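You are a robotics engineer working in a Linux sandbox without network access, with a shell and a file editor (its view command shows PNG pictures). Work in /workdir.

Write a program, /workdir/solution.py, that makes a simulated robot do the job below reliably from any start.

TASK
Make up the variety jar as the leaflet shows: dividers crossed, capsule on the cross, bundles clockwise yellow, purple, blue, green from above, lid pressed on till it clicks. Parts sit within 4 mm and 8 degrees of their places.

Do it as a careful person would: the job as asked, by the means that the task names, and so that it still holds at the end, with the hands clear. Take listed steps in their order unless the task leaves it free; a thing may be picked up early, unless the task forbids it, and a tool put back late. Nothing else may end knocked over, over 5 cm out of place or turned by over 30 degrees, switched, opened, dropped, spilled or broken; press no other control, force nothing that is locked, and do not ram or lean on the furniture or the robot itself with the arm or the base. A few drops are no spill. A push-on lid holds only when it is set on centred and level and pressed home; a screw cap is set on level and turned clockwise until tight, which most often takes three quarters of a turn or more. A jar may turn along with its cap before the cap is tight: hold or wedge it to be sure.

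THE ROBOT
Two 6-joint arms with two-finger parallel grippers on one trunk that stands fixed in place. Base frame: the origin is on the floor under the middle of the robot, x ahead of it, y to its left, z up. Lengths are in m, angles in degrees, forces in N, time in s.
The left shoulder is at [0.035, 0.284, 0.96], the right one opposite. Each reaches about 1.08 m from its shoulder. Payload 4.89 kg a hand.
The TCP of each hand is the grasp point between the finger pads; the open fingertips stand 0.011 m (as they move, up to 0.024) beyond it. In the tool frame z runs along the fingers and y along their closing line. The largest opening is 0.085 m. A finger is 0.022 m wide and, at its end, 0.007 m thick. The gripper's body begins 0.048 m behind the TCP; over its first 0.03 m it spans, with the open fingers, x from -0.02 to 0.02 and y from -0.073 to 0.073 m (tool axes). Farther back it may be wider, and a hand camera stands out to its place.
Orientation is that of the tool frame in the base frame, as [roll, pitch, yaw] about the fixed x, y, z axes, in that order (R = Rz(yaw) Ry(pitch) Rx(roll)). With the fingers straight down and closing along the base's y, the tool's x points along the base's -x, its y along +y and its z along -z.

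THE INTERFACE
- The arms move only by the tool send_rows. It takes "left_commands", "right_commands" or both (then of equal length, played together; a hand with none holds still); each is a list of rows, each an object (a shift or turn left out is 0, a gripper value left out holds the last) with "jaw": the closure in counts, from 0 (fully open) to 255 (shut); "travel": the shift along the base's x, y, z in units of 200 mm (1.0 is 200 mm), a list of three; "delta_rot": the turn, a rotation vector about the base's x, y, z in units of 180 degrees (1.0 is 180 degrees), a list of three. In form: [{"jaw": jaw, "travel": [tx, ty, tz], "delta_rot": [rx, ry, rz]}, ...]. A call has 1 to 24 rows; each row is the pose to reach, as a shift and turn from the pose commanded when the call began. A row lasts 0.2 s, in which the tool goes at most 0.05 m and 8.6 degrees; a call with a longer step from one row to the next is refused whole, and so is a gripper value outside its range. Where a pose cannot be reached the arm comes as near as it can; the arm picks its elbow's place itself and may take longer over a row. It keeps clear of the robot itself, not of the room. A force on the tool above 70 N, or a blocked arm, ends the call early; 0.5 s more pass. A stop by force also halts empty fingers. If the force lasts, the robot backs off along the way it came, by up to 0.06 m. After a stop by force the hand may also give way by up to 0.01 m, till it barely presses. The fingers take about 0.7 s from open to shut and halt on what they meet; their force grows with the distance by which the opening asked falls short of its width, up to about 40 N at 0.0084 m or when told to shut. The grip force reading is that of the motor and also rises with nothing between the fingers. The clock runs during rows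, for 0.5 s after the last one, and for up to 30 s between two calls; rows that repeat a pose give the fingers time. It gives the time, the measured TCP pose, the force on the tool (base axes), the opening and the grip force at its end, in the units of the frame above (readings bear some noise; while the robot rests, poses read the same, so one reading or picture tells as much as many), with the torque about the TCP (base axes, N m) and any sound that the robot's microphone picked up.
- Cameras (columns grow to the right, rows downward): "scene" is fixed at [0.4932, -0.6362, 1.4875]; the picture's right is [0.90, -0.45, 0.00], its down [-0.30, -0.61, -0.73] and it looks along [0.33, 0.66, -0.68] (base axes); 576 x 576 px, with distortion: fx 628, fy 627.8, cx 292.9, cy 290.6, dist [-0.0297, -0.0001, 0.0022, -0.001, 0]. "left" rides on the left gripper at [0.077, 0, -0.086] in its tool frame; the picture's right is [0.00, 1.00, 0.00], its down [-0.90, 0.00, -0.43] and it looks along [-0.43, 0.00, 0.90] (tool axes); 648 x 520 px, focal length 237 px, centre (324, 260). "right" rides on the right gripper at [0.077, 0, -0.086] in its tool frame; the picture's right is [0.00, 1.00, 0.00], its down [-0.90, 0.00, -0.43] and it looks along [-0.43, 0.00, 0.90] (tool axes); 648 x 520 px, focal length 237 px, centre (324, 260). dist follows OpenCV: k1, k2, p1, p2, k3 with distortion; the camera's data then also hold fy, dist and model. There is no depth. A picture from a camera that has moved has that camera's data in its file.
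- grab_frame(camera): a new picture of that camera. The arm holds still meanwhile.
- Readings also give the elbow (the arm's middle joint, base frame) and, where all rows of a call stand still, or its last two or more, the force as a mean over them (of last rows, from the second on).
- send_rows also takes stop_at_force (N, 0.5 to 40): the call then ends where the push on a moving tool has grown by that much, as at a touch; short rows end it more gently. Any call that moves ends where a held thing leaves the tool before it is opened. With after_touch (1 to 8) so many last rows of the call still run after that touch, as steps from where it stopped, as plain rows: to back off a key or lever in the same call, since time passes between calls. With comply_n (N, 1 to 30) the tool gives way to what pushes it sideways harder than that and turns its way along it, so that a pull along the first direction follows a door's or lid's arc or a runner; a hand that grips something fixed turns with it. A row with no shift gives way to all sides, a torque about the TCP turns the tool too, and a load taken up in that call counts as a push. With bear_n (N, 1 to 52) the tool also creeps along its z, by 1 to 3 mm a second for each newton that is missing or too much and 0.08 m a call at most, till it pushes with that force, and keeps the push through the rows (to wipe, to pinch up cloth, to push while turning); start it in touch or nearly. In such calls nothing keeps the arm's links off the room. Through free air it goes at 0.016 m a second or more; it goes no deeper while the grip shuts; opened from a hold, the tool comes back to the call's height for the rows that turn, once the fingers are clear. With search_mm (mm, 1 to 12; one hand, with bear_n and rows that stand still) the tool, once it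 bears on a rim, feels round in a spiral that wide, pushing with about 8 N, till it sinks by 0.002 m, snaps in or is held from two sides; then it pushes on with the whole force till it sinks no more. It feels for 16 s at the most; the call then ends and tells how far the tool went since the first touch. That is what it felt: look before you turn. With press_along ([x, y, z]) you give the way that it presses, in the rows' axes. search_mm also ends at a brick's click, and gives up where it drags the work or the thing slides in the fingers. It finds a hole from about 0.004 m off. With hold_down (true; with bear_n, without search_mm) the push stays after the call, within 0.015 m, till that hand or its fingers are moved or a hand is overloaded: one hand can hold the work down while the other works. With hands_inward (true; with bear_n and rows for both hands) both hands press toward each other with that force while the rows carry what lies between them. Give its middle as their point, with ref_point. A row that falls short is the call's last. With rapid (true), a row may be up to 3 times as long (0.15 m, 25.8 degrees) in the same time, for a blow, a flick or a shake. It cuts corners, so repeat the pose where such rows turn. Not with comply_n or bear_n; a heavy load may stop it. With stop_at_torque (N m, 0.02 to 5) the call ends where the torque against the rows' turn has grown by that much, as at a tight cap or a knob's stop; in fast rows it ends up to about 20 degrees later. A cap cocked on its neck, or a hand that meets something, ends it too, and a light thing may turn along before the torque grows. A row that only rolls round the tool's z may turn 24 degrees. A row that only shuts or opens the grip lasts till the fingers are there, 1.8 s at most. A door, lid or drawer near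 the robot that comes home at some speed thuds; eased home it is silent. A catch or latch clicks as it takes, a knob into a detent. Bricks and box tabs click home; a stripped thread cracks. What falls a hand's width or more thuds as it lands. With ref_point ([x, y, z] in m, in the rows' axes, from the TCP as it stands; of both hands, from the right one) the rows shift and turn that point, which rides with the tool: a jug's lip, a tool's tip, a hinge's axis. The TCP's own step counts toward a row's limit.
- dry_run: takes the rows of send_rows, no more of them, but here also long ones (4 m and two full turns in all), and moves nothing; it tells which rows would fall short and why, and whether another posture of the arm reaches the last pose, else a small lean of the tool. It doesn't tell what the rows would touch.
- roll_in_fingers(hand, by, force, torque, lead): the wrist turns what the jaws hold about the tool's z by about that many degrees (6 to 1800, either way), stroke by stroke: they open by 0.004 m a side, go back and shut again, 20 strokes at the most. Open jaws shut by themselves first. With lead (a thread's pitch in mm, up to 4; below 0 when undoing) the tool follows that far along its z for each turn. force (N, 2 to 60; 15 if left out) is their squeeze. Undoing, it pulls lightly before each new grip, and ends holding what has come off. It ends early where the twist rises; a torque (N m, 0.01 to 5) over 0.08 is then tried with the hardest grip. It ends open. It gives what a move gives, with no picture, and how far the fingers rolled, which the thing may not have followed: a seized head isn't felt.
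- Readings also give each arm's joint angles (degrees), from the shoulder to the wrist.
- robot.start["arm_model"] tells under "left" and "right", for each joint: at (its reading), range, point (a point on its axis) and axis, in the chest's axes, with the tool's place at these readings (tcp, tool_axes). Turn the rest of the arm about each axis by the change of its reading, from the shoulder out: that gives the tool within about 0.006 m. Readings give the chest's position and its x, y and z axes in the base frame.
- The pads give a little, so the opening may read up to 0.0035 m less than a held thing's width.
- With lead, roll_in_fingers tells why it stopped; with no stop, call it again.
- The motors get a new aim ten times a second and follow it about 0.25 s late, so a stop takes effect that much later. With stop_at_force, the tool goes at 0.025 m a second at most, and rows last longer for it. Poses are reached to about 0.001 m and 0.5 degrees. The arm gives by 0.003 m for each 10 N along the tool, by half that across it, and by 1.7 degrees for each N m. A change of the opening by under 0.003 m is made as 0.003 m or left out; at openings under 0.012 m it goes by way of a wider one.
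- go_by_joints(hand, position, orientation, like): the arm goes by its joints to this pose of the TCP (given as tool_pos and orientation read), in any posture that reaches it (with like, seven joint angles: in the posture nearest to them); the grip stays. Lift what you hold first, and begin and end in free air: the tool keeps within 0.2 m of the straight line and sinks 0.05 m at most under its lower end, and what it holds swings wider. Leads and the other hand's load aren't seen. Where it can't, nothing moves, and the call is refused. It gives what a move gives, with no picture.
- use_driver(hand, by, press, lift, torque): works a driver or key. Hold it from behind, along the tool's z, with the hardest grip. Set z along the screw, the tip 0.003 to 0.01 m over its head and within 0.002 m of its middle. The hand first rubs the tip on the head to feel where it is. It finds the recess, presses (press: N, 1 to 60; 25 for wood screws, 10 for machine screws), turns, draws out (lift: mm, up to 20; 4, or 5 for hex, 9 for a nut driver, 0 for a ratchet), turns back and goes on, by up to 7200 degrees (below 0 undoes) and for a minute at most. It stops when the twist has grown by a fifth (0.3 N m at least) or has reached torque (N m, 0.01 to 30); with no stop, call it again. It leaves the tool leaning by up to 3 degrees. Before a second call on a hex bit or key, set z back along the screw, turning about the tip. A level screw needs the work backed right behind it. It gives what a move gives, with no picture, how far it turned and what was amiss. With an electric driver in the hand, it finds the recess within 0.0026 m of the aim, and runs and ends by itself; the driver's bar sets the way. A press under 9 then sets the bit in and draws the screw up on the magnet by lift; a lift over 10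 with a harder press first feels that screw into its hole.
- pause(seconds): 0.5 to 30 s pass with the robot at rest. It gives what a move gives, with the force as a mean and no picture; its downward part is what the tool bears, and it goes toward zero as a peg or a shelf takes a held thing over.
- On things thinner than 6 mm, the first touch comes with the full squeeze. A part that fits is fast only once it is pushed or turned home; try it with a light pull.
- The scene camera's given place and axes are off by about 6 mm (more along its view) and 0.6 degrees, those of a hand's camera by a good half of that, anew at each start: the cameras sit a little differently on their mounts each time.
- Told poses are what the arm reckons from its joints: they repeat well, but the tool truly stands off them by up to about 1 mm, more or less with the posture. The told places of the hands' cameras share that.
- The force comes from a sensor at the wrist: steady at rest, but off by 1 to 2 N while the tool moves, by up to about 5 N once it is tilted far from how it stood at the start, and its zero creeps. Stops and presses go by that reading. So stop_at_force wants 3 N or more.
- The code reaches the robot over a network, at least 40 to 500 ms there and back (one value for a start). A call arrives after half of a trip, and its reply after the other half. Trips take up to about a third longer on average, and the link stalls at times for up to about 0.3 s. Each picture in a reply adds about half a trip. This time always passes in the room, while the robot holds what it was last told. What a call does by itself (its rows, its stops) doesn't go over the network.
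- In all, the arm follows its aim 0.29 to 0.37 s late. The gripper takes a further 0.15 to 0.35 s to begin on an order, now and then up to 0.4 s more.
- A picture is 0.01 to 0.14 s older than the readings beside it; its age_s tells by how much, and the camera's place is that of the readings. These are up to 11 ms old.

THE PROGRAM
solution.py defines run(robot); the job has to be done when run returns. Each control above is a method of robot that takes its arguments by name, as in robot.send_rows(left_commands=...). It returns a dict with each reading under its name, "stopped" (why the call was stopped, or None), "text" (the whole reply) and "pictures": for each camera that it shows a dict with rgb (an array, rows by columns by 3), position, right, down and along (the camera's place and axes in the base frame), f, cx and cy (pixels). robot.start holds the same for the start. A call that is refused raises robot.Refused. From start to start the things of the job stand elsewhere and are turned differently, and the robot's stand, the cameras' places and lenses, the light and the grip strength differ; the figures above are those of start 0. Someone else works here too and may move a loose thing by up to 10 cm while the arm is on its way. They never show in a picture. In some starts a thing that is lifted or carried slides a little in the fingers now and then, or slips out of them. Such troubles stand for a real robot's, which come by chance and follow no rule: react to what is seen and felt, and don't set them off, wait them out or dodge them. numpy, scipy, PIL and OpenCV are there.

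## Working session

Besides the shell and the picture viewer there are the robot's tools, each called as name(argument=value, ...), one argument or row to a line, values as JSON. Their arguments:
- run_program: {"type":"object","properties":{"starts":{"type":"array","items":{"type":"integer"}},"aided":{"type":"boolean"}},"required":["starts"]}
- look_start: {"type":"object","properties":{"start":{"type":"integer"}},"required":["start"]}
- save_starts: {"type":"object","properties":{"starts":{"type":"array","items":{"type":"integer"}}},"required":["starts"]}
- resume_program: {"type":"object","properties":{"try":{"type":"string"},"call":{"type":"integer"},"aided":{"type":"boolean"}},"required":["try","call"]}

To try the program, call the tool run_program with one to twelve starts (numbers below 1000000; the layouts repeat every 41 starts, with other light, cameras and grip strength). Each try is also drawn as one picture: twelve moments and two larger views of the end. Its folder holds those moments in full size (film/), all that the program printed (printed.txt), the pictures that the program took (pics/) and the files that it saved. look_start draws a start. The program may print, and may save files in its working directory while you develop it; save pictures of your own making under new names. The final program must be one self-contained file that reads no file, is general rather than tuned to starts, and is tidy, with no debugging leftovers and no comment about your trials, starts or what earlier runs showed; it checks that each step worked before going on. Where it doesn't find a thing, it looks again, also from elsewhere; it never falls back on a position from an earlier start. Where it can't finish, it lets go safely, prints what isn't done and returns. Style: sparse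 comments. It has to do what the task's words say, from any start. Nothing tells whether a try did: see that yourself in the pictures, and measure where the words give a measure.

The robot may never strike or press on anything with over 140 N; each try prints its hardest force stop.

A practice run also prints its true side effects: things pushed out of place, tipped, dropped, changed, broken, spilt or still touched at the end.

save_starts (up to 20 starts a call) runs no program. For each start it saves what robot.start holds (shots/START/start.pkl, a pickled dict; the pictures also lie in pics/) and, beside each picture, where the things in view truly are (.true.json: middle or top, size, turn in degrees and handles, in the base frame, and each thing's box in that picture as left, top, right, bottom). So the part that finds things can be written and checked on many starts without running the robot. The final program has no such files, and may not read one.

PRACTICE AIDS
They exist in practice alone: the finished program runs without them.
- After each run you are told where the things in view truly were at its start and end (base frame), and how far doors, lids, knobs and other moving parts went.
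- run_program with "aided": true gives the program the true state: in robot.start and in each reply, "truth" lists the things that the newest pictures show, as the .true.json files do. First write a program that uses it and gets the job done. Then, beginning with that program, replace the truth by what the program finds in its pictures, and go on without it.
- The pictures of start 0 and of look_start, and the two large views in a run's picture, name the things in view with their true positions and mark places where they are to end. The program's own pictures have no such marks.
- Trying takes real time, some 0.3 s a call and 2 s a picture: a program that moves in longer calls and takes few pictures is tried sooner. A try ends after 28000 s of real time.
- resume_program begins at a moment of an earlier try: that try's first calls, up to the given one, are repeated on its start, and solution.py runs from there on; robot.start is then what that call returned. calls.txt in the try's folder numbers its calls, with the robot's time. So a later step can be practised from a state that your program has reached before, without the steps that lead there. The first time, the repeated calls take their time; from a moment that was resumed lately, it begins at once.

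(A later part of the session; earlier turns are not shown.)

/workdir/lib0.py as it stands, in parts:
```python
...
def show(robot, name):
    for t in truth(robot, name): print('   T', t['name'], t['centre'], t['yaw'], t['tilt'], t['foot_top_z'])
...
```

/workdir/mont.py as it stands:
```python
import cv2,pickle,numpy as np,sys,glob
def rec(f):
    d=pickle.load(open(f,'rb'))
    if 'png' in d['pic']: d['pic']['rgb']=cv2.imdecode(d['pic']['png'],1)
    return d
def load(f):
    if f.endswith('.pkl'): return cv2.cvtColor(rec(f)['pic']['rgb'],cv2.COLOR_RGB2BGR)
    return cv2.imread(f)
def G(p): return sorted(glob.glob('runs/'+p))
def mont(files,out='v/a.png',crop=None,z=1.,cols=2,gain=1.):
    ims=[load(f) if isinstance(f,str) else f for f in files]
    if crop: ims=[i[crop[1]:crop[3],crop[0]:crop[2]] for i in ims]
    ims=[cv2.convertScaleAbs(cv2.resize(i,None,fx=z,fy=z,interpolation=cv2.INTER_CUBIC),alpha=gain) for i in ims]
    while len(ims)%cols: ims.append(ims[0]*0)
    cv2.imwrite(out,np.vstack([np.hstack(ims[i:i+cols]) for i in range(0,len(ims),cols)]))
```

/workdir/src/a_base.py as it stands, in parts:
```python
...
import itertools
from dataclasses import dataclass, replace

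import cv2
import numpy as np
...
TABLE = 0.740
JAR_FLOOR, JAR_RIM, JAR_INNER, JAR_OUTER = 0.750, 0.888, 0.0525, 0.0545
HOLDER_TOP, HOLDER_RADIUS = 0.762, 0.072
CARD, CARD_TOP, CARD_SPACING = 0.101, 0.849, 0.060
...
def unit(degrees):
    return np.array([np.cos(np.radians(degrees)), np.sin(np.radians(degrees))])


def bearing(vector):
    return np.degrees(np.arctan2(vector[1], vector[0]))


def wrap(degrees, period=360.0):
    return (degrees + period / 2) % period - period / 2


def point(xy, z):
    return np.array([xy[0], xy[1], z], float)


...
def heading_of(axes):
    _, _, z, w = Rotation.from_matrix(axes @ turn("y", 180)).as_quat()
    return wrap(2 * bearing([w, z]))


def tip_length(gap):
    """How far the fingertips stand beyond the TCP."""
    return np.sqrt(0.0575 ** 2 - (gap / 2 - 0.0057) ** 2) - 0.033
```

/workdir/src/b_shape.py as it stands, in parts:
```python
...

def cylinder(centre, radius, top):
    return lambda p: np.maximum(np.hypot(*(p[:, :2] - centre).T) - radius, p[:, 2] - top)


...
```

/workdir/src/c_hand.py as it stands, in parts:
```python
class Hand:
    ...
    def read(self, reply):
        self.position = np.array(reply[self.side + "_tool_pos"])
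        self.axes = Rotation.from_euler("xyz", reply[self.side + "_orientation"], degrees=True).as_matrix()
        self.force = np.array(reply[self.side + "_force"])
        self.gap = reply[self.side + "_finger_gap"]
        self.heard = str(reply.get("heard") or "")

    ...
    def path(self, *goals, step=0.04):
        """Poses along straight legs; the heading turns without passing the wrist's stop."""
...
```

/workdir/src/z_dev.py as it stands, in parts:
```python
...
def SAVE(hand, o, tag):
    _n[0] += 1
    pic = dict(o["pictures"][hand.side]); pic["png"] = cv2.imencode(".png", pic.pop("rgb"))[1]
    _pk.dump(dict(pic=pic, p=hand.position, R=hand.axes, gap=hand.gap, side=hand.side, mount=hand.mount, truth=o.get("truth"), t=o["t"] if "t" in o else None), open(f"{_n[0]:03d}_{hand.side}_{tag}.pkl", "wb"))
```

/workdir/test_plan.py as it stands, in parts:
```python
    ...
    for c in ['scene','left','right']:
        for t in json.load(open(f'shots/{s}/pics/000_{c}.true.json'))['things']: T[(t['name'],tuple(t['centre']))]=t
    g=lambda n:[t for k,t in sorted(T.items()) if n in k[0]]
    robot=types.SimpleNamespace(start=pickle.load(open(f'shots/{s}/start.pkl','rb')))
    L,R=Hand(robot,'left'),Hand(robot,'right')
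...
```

View /workdir/v/a.png

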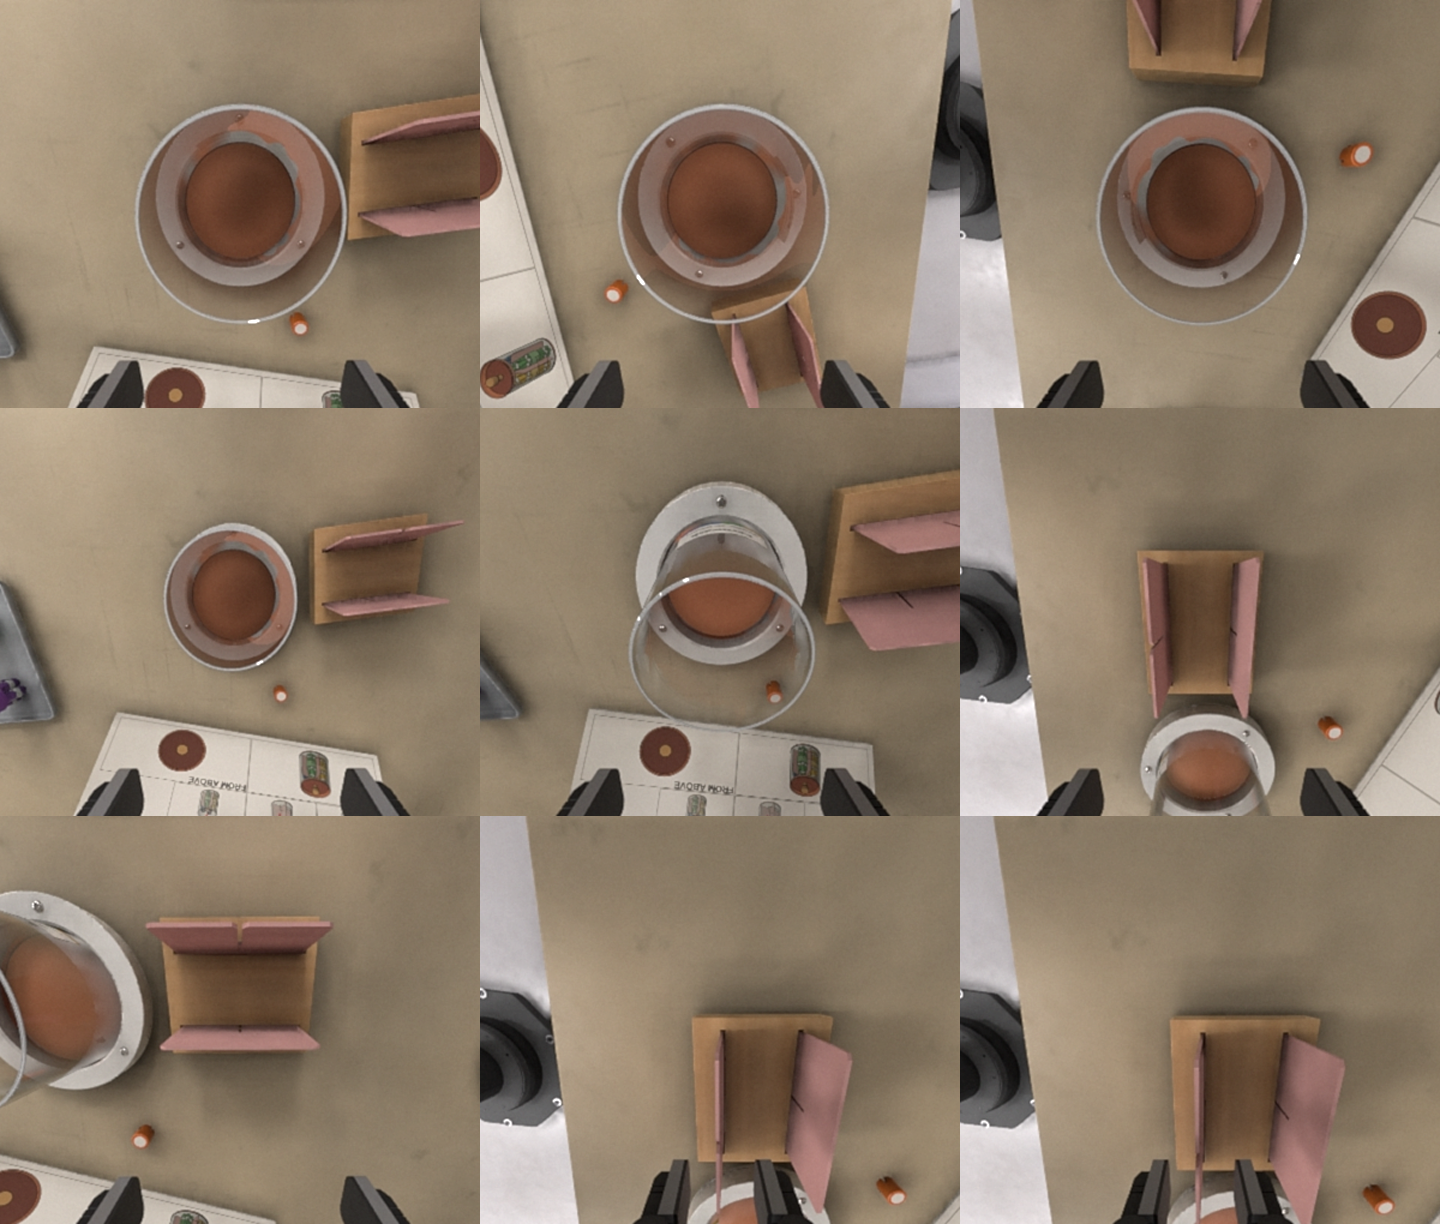

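```bash
cd /workdir && cat > src/e1_view.py <<'EOF'
# Hue, its tolerance and the range of saturation, in log colour ratios about the paper's white.
TINTS = {"yellow": (-80, 13, 0.5, 9), "green": (-135, 30, 0.28, 9), "blue": (149, 30, 0.3, 9),
         "purple": (58, 28, 0.25, 9), "orange": (-47, 12, 0.65, 9), "pink": (-2, 22, 0.15, 0.6),
         "lid": (-22, 14, 0.42, 9), "copper": (-33, 14, 0.25, 0.9), "wood": (-58, 12, 0.27, 0.7),
         "white": (0, 360, -1, 0.085)}
WHITE_FROM_TABLE = np.array([-0.08, 0.13])


def ramp(value, width):
    return np.clip(0.5 + value / width, 0, 1)


def lift(xy, z):
    return np.concatenate([xy, np.broadcast_to(z, xy.shape[:-1])[..., None]], -1)


def grid(xs, ys, step):
    return np.stack(np.meshgrid(np.arange(*xs, step), np.arange(*ys, step), indexing="ij"), -1)


def circle(count):
    return unit(np.arange(count) * 360 / count).T


class View:
    """A picture from a hand's camera, with that hand's corrections applied."""

    def __init__(self, picture, hand):
        self.hand, self.gap = hand, hand.gap
        self.tool, self.tool_axes = hand.position, hand.axes
        self.rgb = picture["rgb"].astype(np.float32)
        self.told_eye = np.array(picture["position"], float)
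        self.told_axes = np.array([picture["right"], picture["down"], picture["along"]], float).T
        self.matrix = np.array([[picture["f"], 0, picture["cx"] - 0.5],
                                [0, picture.get("fy", picture["f"]), picture["cy"] - 0.5], [0, 0, 1]])
        if picture.get("dist") is not None:
            self.rgb = cv2.undistort(self.rgb, self.matrix, np.array(picture["dist"], float))
        self.masks = {}
        self.set_mount(hand.mount)

    def set_mount(self, mount):
        self.eye = self.told_eye + self.told_axes @ mount[:3]
        self.axes = self.told_axes @ Rotation.from_rotvec(mount[3:]).as_matrix()

    def pixels(self, points):
        local = (np.asarray(points) - self.eye) @ self.axes
        return (local @ self.matrix.T)[..., :2] / np.maximum(local[..., 2:], 1e-3)

    def ground(self, pixels, z):
        flat = (pixels - self.matrix[:2, 2]) / self.matrix.diagonal()[:2]
        rays = lift(flat, 1.0) @ self.axes.T
        return (self.eye + rays * (z - self.eye[2]) / np.minimum(rays[..., 2:], -1e-3))[..., :2]

    def sample(self, image, points):
        pixels = self.pixels(points)
        return map_coordinates(image, [pixels[..., 1], pixels[..., 0]], order=1, cval=np.nan)

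    def table_colour(self):
        cells = lift(grid((0.64, 0.95), (-0.5, 0.5), 0.01), TABLE)
        return np.array([np.nanmedian(self.sample(self.rgb[..., k] + self.blind, cells)) for k in range(3)])

    @cached_property
    def blind(self):
        """NaN where the hand's own fingers hide the scene, 0 elsewhere."""
        hidden = np.zeros(self.rgb.shape[:2], np.uint8)
        for part in finger_corners(self.gap):
            hull = cv2.convexHull(self.pixels(self.tool + part @ self.tool_axes.T).round().astype(np.int32))
            cv2.fillConvexPoly(hidden, hull, 1)
        hidden[410:] = 1
        return np.where(cv2.dilate(hidden, np.ones((9, 9))), np.nan, 0).astype(np.float32)

    @cached_property
    def tone(self):
        """Hue, saturation and brightness against the table's."""
        rgb = (cv2.GaussianBlur(self.rgb, (0, 0), 0.7) + 2) / (self.hand.table_colour + 2)
        a, b = (np.log(rgb[..., k] / rgb[..., 1]) - w for k, w in zip((0, 2), WHITE_FROM_TABLE))
        return bearing([a, b]), np.hypot(a, b), rgb.max(2)

    def mask(self, tint):
        if tint not in self.masks:
            (hue, saturation, light), (middle, spread, low, high) = self.tone, TINTS[tint]
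            self.masks[tint] = (ramp(spread - abs(wrap(hue - middle)), 8) * ramp(saturation - low, 0.3 * abs(low))
                                * ramp(high - saturation, 0.4 * high)
                                * ramp(light - (0.75 if tint == "white" else 0.28), 0.15) + self.blind)
        return self.masks[tint]


EOF
python3 - <<'EOF'
import re
p='/workdir/src/a_base.py'; s=open(p).read()
s=s.replace("from dataclasses import dataclass, replace\n","from dataclasses import dataclass, replace\nfrom functools import cached_property\n")
open(p,'w').write(s)
p='/workdir/src/b_shape.py'; s=open(p).read()
s=s.replace('''def cylinder(centre''','''def finger_corners(gap):
    """The corners of each fingertip and of the links behind it, in the tool frame."""
    tip, face = tip_length(gap), gap / 2
    for side in (-1, 1):
        pad = [(x, side * (face + y), tip + z) for x in (-0.011, 0.011) for y, z in
               ((0, 0), (0.007, 0), (0.014, -0.008), (0, -0.038), (0.026, -0.038))]
        link = [(x, side * (face + y), tip + z) for x in (-0.016, 0.016) for y, z in
                ((0, -0.036), (0.03, -0.036), (0.04, -0.06), (-0.012, -0.07))]
        yield from (np.array(pad), np.array(link))


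def cylinder(centre''',1)
open(p,'w').write(s)
EOF
cat > dev.py <<'EOF'
import json,pickle,glob,sys,os,types,warnings
warnings.simplefilter('ignore')
from mont import *
for f in ['a_base','b_shape','c_hand','d_plan','e1_view']+[x for x in ['e2_see'] if os.path.exists('src/'+x+'.py')]:
    exec(open('src/'+f+'.py').read())
def shot(s,c):
    st=pickle.load(open(f'shots/{s}/start.pkl','rb'))
    return st['pictures'][c], json.load(open(f'shots/{s}/pics/000_{c}.true.json'))['things']
class Run:
    def __init__(s,d):
        s.d=d; s.hands={k:types.SimpleNamespace(side=k,mount=np.zeros(6),table_colour=None) for k in ('left','right')}
        for k,h in s.hands.items():
            v=s.views(k+'_survey')
            if v: h.table_colour=np.median([x.table_colour() for x in v],0)
    def views(s,tag):
        out=[]
        for f in G(f'{s.d}/*{tag}*.pkl'):
            r=rec(f); h=s.hands[r['side']]; h.gap,h.position,h.axes=r['gap'],r['p'],r['R']
            v=View(r['pic'],h); v.truth=r['truth']; v.f=f; out.append(v)
        return out
    def truth(s,name,tag='survey'):
        out=[]
        for f in G(f'{s.d}/*{tag}*.pkl'):
            for t in rec(f)['truth'] or []:
                if name in t['name'] and not any(np.linalg.norm(np.subtract(t['centre'],o['centre']))<0.004 for o in out): out.append(t)
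        return out
D20=[f'020_start{k}' for k in (1,4,5,6,8,10,12,13)]
PAL=dict(yellow=(0,255,255),green=(0,255,0),blue=(255,100,0),purple=(255,0,160),orange=(0,128,255),pink=(200,150,255),lid=(0,0,200),copper=(60,90,140),wood=(90,130,130),white=(255,255,255))
def classes(v):
    out=np.zeros(v.rgb.shape,np.float32); best=np.zeros(v.rgb.shape[:2])
    for k,c in PAL.items():
        m=np.nan_to_num(v.mask(k)); w=m>best
        out[w]=(m[...,None]*np.array(c))[w]; best=np.maximum(best,m)
    out[np.isnan(v.blind)]=v.rgb[np.isnan(v.blind)][:,::-1]*.7+(40,0,0)
    return out.astype(np.uint8)
def bgr(v): return np.ascontiguousarray(v.rgb[...,::-1]).astype(np.uint8)
EOF
python3 -c "
from dev import *
ims=[]
for d in D20[1:3]:
    r=Run(d); v=r.views('survey1')
    ims+=[bgr(v[0]),classes(v[0]),classes(v[1])]
v=r.views('low_')
ims+=[classes(v[i]) for i in (0,2,3)]
mont(ims,cols=3,z=0.9)
"
```

```text
(no output)
```

View /workdir/v/a.png

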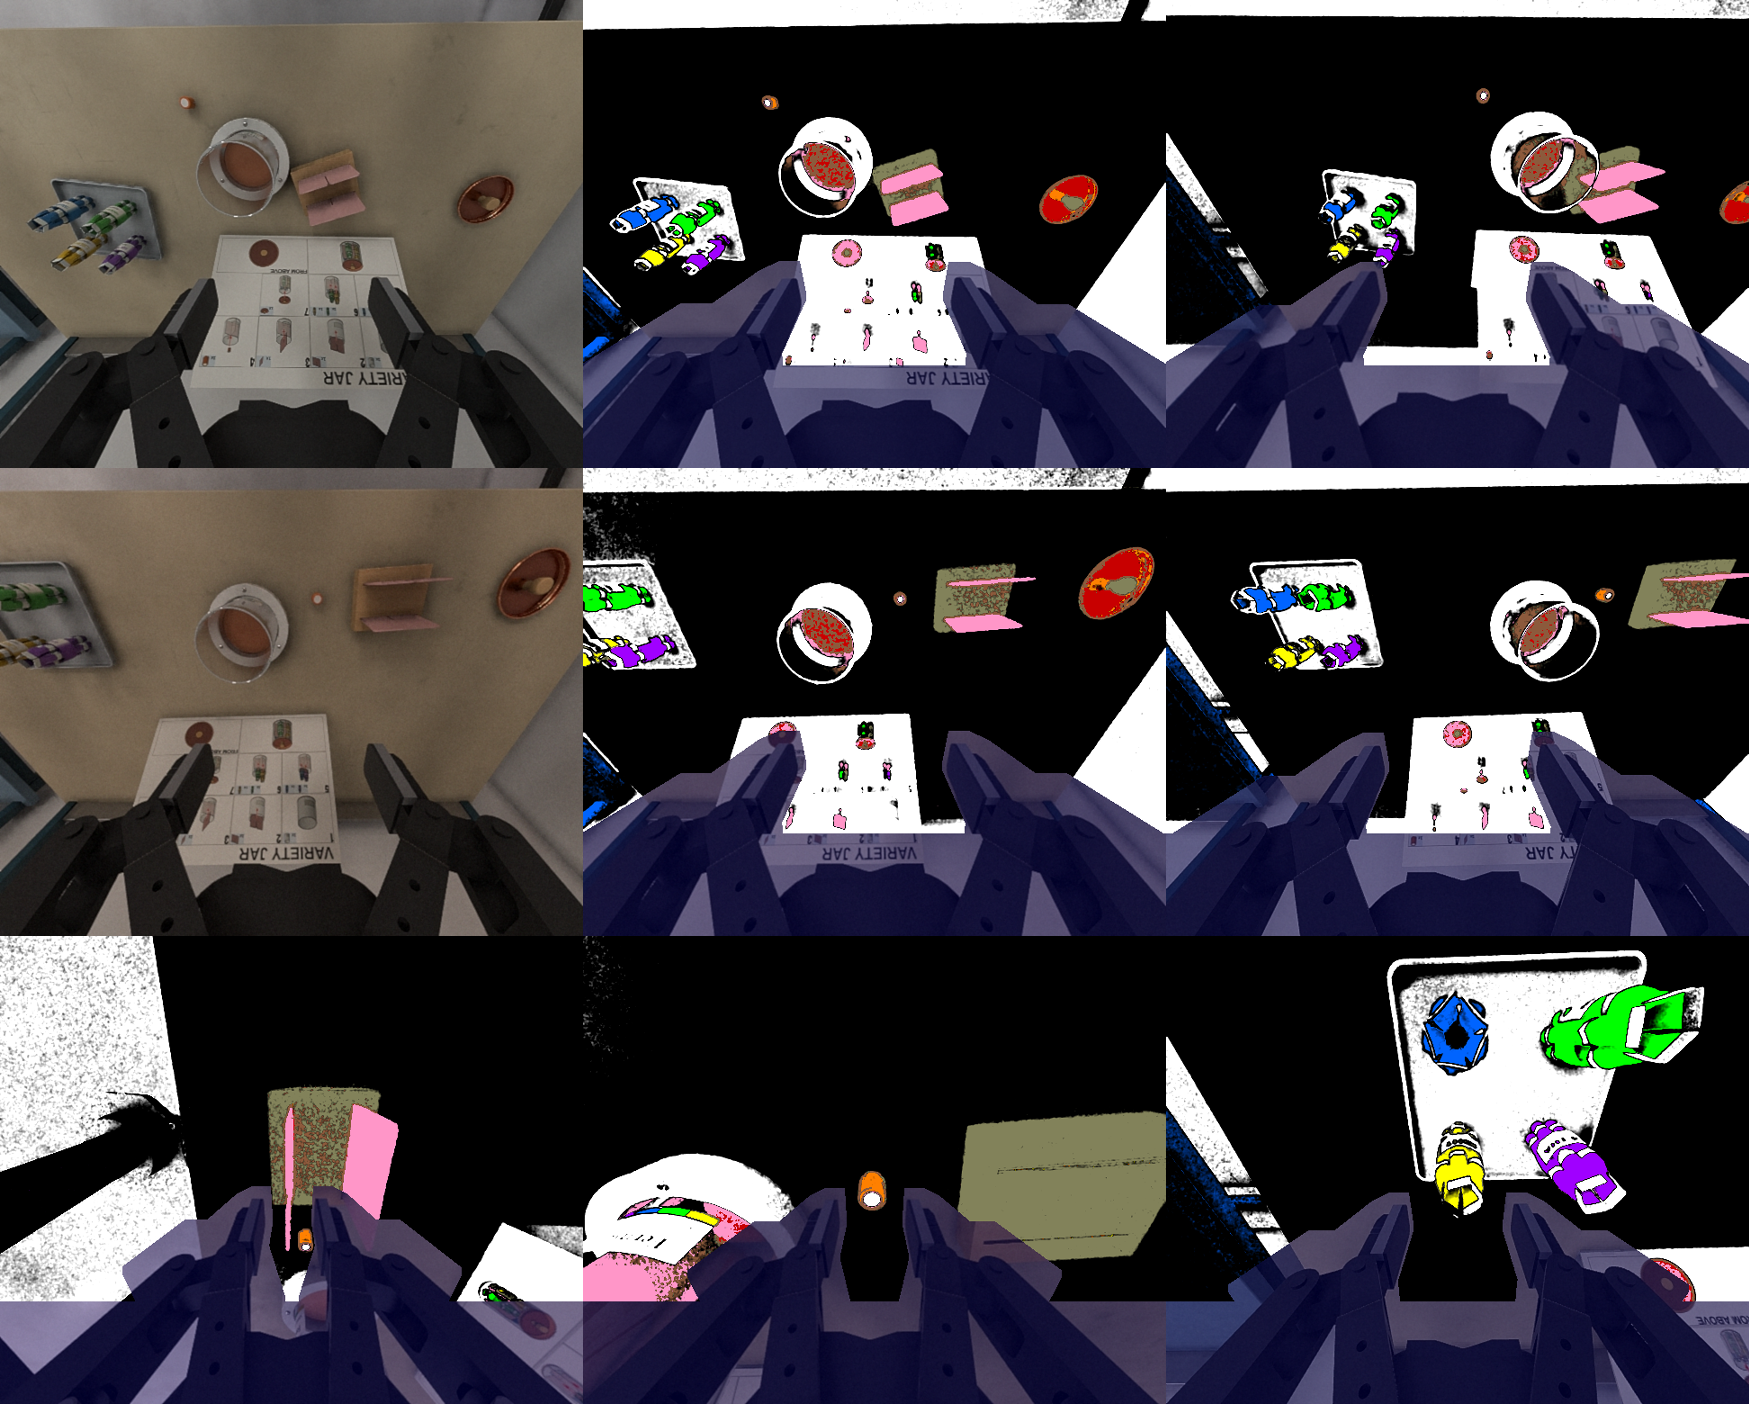

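```bash
cd /workdir && cat > src/e2_see.py <<'EOF'
RIM_RADIUS = (JAR_INNER + JAR_OUTER) / 2


def rim_ridge(view, centres, rays, radii):
    """How much brighter it is than beside them at these radii round these centres, at the rim's height."""
    width = 0.0013 + 1.3 * (view.eye[2] - JAR_RIM) / view.matrix[0, 0]
    blue = np.log(view.rgb[..., 2] + 8) + view.blind
    inner, middle, outer = (view.sample(blue, lift(centres + rays * (radii + d), JAR_RIM)) for d in (-width, 0, width))
    return np.nan_to_num(middle - (inner + outer) / 2 - abs(inner - outer) / 4)


def trace_rim(view, guess):
    """The pixels along the jar's rim; None if it does not show."""
    rays = circle(72)
    centres = guess + grid((-0.014, 0.014), (-0.014, 0.014), 0.0007).reshape(-1, 1, 2)
    centre = centres[rim_ridge(view, centres, rays, RIM_RADIUS).clip(0, 0.15).sum(1).argmax()]
    radii = RIM_RADIUS + np.linspace(-0.003, 0.003, 61)[:, None, None]
    ridge = rim_ridge(view, centre, rays, radii)
    best = ridge.argmax(0)
    clear = (ridge.max(0) > 0.08) & (best > 0) & (best < 60)
    if clear.sum() < 30:
        return None
    return view.pixels(lift(centre + rays * radii[best, 0], JAR_RIM))[clear]


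def rim_misses(view, pixels, centre):
    return np.hypot(*(view.ground(pixels, JAR_RIM) - centre).T) - RIM_RADIUS


def fit_rim(view, guess):
    pixels = trace_rim(view, guess)
    if pixels is None:
        return None
    start = np.median(view.ground(pixels, JAR_RIM), 0)
    fit = least_squares(lambda c: rim_misses(view, pixels, c) / 0.0003, start, loss="soft_l1", x_scale=0.001)
    return fit.x if (abs(fit.fun) < 2.5).sum() > 30 else None


def calibrate(views, guess):
    """How the camera truly sits on its mount, and the jar's middle, from views of the rim."""
    traces = [(view, pixels) for view in views if (pixels := trace_rim(view, guess)) is not None]
    if len(traces) < 3:
        return None
    spread = np.array([0.003] * 3 + [0.006] * 3)

    def misses(x):
        for view in views:
            view.set_mount(x[:6])
        return np.concatenate([rim_misses(view, pixels, x[6:]) / 0.0003 for view, pixels in traces]
                              + [3 * x[:6] / spread])

    fit = least_squares(misses, np.r_[np.zeros(6), guess], loss="soft_l1", x_scale=0.001)
    return fit.x[:6], fit.x[6:]


EOF
cat > t2.py <<'EOF'
from dev import *
np.set_printoptions(precision=2,suppress=True,linewidth=200)
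for d in D20:
    r=Run(d); jar=np.array(r.truth('variety','cal')[0]['centre'][:2])
    for side in ('left','right'):
        vs=r.views(side+'_cal')
        m,c=calibrate(vs,jar+[0.004,-0.003])
        per=[]
        for v in vs:
            v.set_mount(m); px=trace_rim(v,jar); per+=[len(px),np.median(rim_misses(v,px,c))*1000]
        print(d[4:],side[0],m[:3]*1000,np.degrees(m[3:]),'err',(c-jar)*1000,np.array([(fit_rim(v,jar)-c)*1000 for v in vs]).ravel(),np.array(per[1::2]))
EOF
time python3 t2.py
```

```text
start1 l [-0.44 -0.37  0.  ] [-0.23 -0.03 -0.09] err [-0.24 -0.06] [ 0.33 -0.01 -0.04  0.04 -0.01  0.03 -0.    0.06 -0.46 -0.1 ] [-0.19 -0.1   0.05  0.33  0.14]
start1 r [-4.59  0.02  4.84] [-0.06  0.17 -0.1 ] err [-1.16  0.45] [ 0.28 -0.06  0.03  0.04  0.04  0.02  0.04 -0.04 -0.42 -0.08] [-0.02  0.05  0.05  0.09 -0.05]
start4 l [-0.17 -3.34  1.61] [ 0.42 -0.16  0.18] err [-0.01  0.09] [ 0.15  0.02  0.03  0.01  0.01 -0.12  0.04  0.07 -0.44 -0.14] [ 0.04 -0.05  0.06  0.17  0.02]
start4 r [ 1.33 -0.25  2.01] [-0.08 -0.16 -0.78] err [0.41 0.36] [ 0.21 -0.1   0.01  0.14  0.08 -0.05 -0.03  0.09 -0.52 -0.13] [ 0.11 -0.13  0.03  0.15  0.12]
start5 l [ 1.41 -3.21  1.25] [-0.07  0.02  0.05] err [-0.25 -0.25] [-0.01  0.25  0.12 -0.01 -0.   -0.21  0.12  0.06 -0.14 -0.1 ] [-0.01 -0.02  0.1   0.13 -0.05]
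start5 r [-1.01 -3.63  3.21] [-0.3   0.04 -0.24] err [-1.29 -0.35] [-0.04 -0.07  0.08  0.14  0.09 -0.02  0.05 -0.04 -0.43 -0.04] [-0.03  0.02  0.02  0.04  0.05]
start6 l [-1.95 -2.08 -2.65] [ 0.33  0.08 -0.05] err [0.68 0.11] [ 0.1   0.04  0.04  0.04 -0.03 -0.1   0.05 -0.02 -0.25 -0.14] [ 0.02  0.01 -0.04  0.06  0.15]
start6 r [ 0.76 -2.44  0.64] [ 0.16  0.2  -0.31] err [-0.78 -0.17] [-0.15 -0.19 -0.04  0.13  0.1   0.03  0.11 -0.01 -0.29  0.02] [ 0.01  0.16  0.05 -0.03 -0.06]
start8 l [2.14 4.08 2.09] [-0.13 -0.11  0.01] err [0.12 0.76] [ 0.03 -0.06  0.02 -0.01 -0.01 -0.02 -0.03  0.08 -0.09  0.01] [-0.08 -0.07  0.01  0.18  0.06]
start8 r [ 1.74  0.91 -1.57] [-0.07  0.57 -0.06] err [-0.92  0.88] [ 0.02 -0.06 -0.03  0.14  0.08  0.12  0.07 -0.02 -0.1  -0.1 ] [-0.04 -0.01  0.    0.13 -0.11]
start10 l [2.56 0.39 1.23] [-0.21 -0.24 -0.03] err [ 0.09 -0.47] [ 0.13 -0.2  -0.09  0.02  0.01  0.07 -0.01  0.07 -0.14 -0.02] [-0.09 -0.11  0.09  0.17  0.  ]
start10 r [-0.75  3.1  -6.52] [-0.24  0.28  0.06] err [ 0.24 -1.71] [ 0.23  0.09  0.51  0.64 -0.4   0.34  0.17  0.13  0.09  0.16] [-0.23 -0.31 -0.24 -0.12 -0.41]
start12 l [ 2.28 -1.47  3.35] [-0.15 -0.57  0.88] err [-0.26 -0.32] [-0.03 -0.23 -0.07  0.13  0.05 -0.08  0.06  0.03 -0.16  0.17] [ 0.06 -0.01 -0.04  0.09  0.04]
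start12 r [ 2.02 -1.03 -1.68] [-0.23  0.1  -0.09] err [ 0.65 -0.9 ] [ 0.   -0.06  0.09  0.19  0.22 -0.07  0.04 -0.09 -0.42 -0.1 ] [-0.02  0.    0.01  0.19  0.02]
start13 l [0.46 1.31 6.74] [-0.23  0.02  0.57] err [ 0.08 -0.17] [ 0.04 -0.04  0.1  -0.12  0.14  0.18 -0.12  0.   -0.49  0.06] [0.07 0.05 0.13 0.13 0.04]
start13 r [ 2.73 -0.46  1.68] [ 0.15  0.01 -0.24] err [-0.75 -1.04] [ 0.27 -0.05 -0.02  0.13  0.05  0.02  0.49 -0.05 -0.91 -0.11] [ 0.04 -0.05  0.06  0.49 -0.12]
real	0m12.793s
user	0m12.600s
sys	0m0.337s
```

```bash
cd /workdir && python3 - <<'EOF'
p='src/e2_see.py'; s=open(p).read()
old=s[s.index("def calibrate"):]
new='''def calibrate(views, guess):
    """How the camera truly sits on its mount, and the jar's middle, from views of the rim."""
    state, spread = np.r_[np.zeros(6), guess], np.array([0.003] * 3 + [0.006] * 3)

    def misses(x):
        for view in views:
            view.set_mount(x[:6])
        return np.concatenate([rim_misses(view, pixels, x[6:]) / 0.0003 for view, pixels in traces]
                              + [3 * x[:6] / spread])

    for _ in range(2):
        traces = [(view, pixels) for view in views if (pixels := trace_rim(view, state[6:])) is not None]
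        if len(traces) < 3:
            return None
        state = least_squares(misses, state, loss="soft_l1", x_scale=0.001).x
    return state[:6], state[6:]


'''
open(p,'w').write(s.replace(old,new))
EOF
cat >> dev.py <<'EOF'
def crun(d):
    r=Run(d); jar=np.array(r.truth('variety','cal')[0]['centre'][:2]); r.jar={}
    f=f'v/cal_{d}.pkl'
    if not os.path.exists(f):
        pickle.dump({s:calibrate(r.views(s+'_cal'),jar) for s in ('left','right')},open(f,'wb'))
    for s,(m,c) in pickle.load(open(f,'rb')).items(): r.hands[s].mount=m; r.jar[s]=c
    return r
def zoom(v,P,half=60,z=4,lines=(),gain=1.3,im=None):
    c=v.pixels(P); x0,y0=int(c[0])-half,int(c[1])-half
    im=bgr(v) if im is None else im
    M=np.array([[z,0,-x0*z+(z-1)/2],[0,z,-y0*z+(z-1)/2]],float)
    o=cv2.convertScaleAbs(cv2.warpAffine(im,M,(2*half*z,2*half*z),flags=cv2.INTER_CUBIC),alpha=gain)
    for L in lines:
        q=(v.pixels(L)@M[:,:2].T+M[:,2])
        cv2.polylines(o,[np.round(q*16).astype(np.int32)],True,(0,255,0),1,cv2.LINE_AA,4)
    return o
np.set_printoptions(precision=2,suppress=True,linewidth=200)
EOF
python3 -c "
from dev import *
r=crun(D20[0]); c=r.jar['left']
ims=[]
for v in [r.views('left_cal4')[0],r.views('standB_first')[0],r.views('left_survey0')[0]]:
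    ims.append(zoom(v,point(c,.76),100,3,[lift(c+R*circle(60),z) for R,z in ((0.078,0.74),(0.078,0.76),(RIM_RADIUS,JAR_RIM))]))
mont(ims,cols=3)
for d in D20: crun(d)
"
```

```text
(no output)
```

View /workdir/v/a.png

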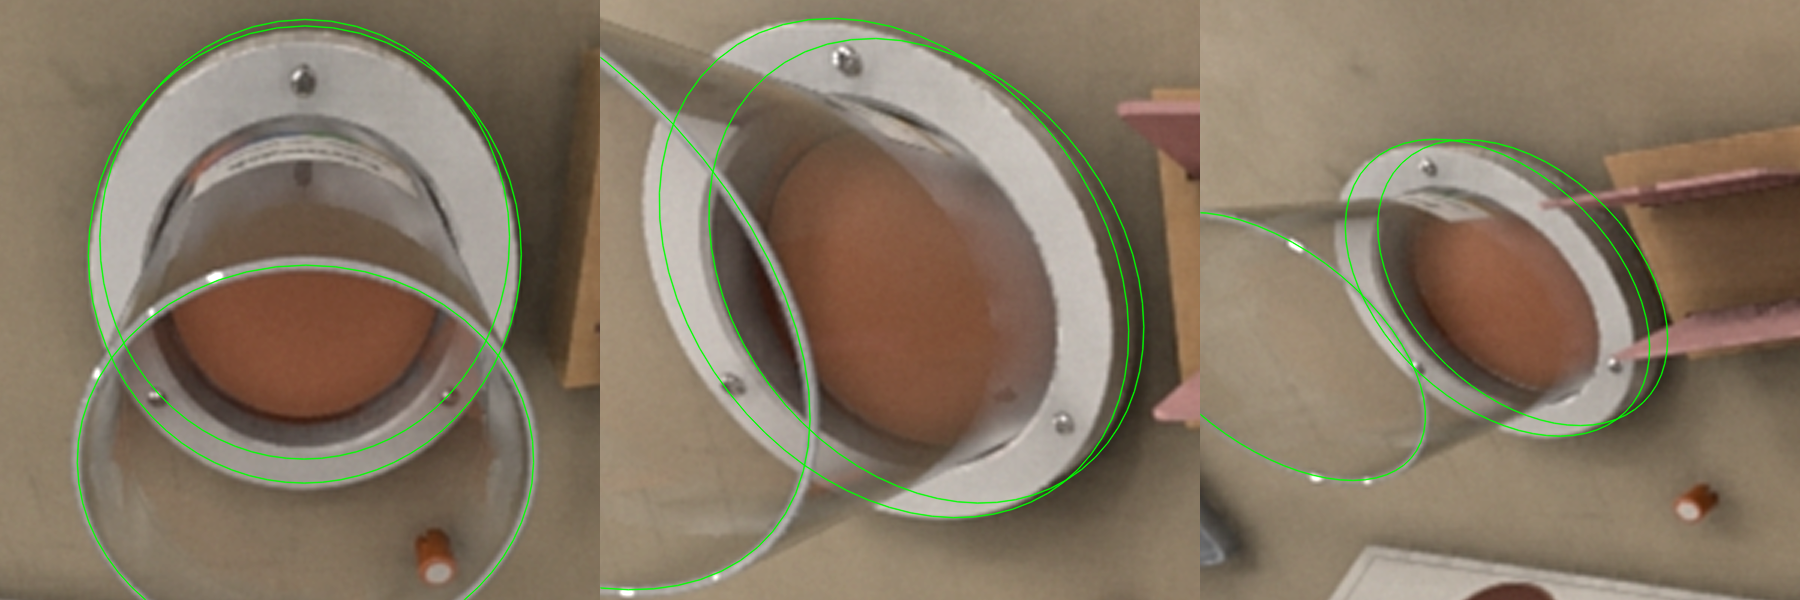

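```bash
cd /workdir && sed -i 's/HOLDER_TOP, HOLDER_RADIUS = 0.762, 0.072/HOLDER_TOP, HOLDER_RADIUS = 0.770, 0.0745/' src/a_base.py && python3 -c "
from dev import *
ims=[]
for d in D20[:4]:
  r=crun(d)
  for tag in ('pre_capsule','low_capsule','grip_capsule','held_capsule','near_capsule'):
    v=r.views(tag)[-1]; t=[t for t in v.truth if 'capsule' in t['name']]
    if not t: ims.append(ims[-1]*0); continue
    t=t[0]; P=np.array(t['centre'])
    o=zoom(v,P,40,4,gain=1.5); cv2.putText(o,'%d'%wrap(t['yaw']-heading_of(v.tool_axes),90),(5,20),0,.7,(255,255,255),2); ims.append(o)
mont(ims,cols=5)
"
```

```text
(no output)
```

View /workdir/v/a.png

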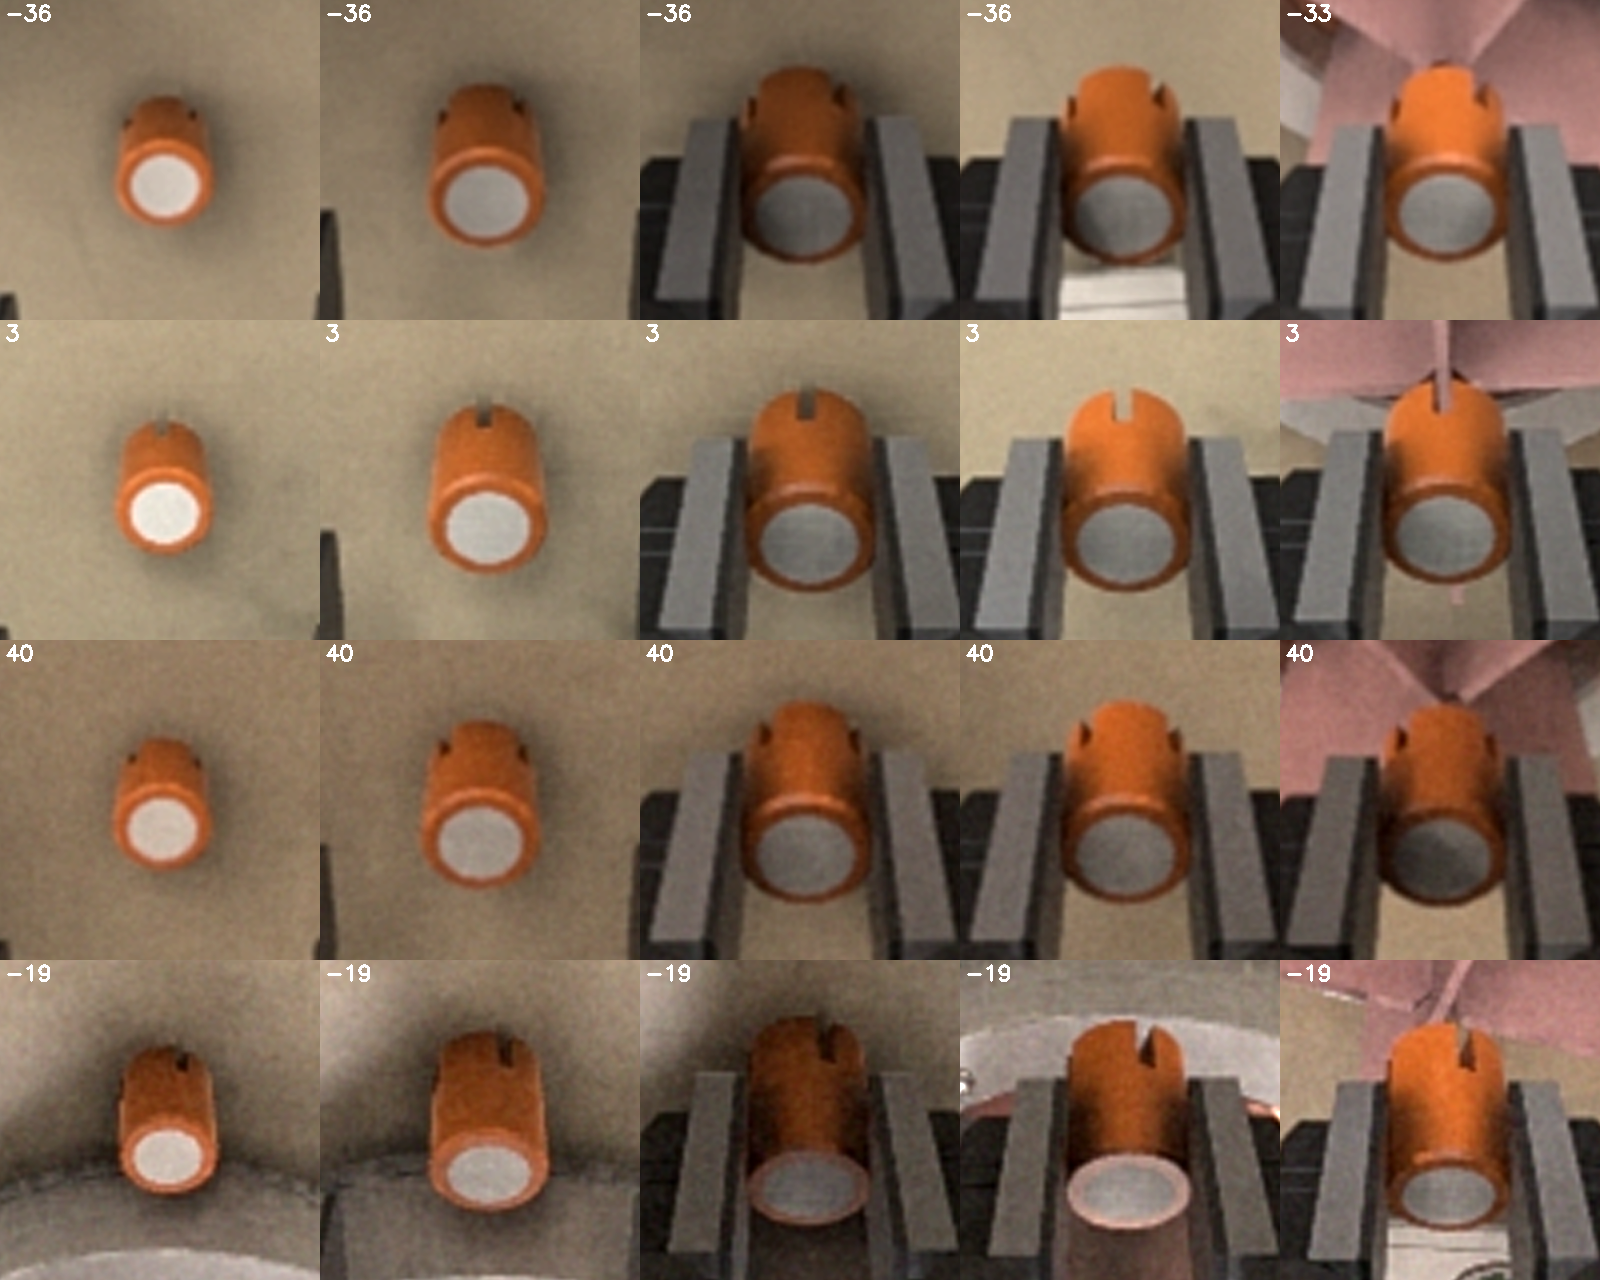

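```bash
cd /workdir && python3 -c "
from dev import *
ims=[]
for d in (D20[0],D20[2],D20[3]):
  r=crun(d)
  for tag in ('after_first','after_second','after_capsule','after_blue','after_yellow'):
    v=r.views(tag)[-1]
    ims.append(zoom(v,point(r.jar['left'],.85),90,2,gain=1.5))
mont(ims,cols=5)
ims=[]
for d in (D20[0],D20[2],D20[3]):
  r=crun(d)
  for tag in ('pre_purple','low_purple','grip_purple','over_purple','over_yellow'):
    v=r.views(tag)[-1]
    ims.append(zoom(v,v.tool+[0,0,-0.05],90,2,gain=1.5))
mont(ims,cols=5,out='v/b.png')
"
```

```text
(no output)
```

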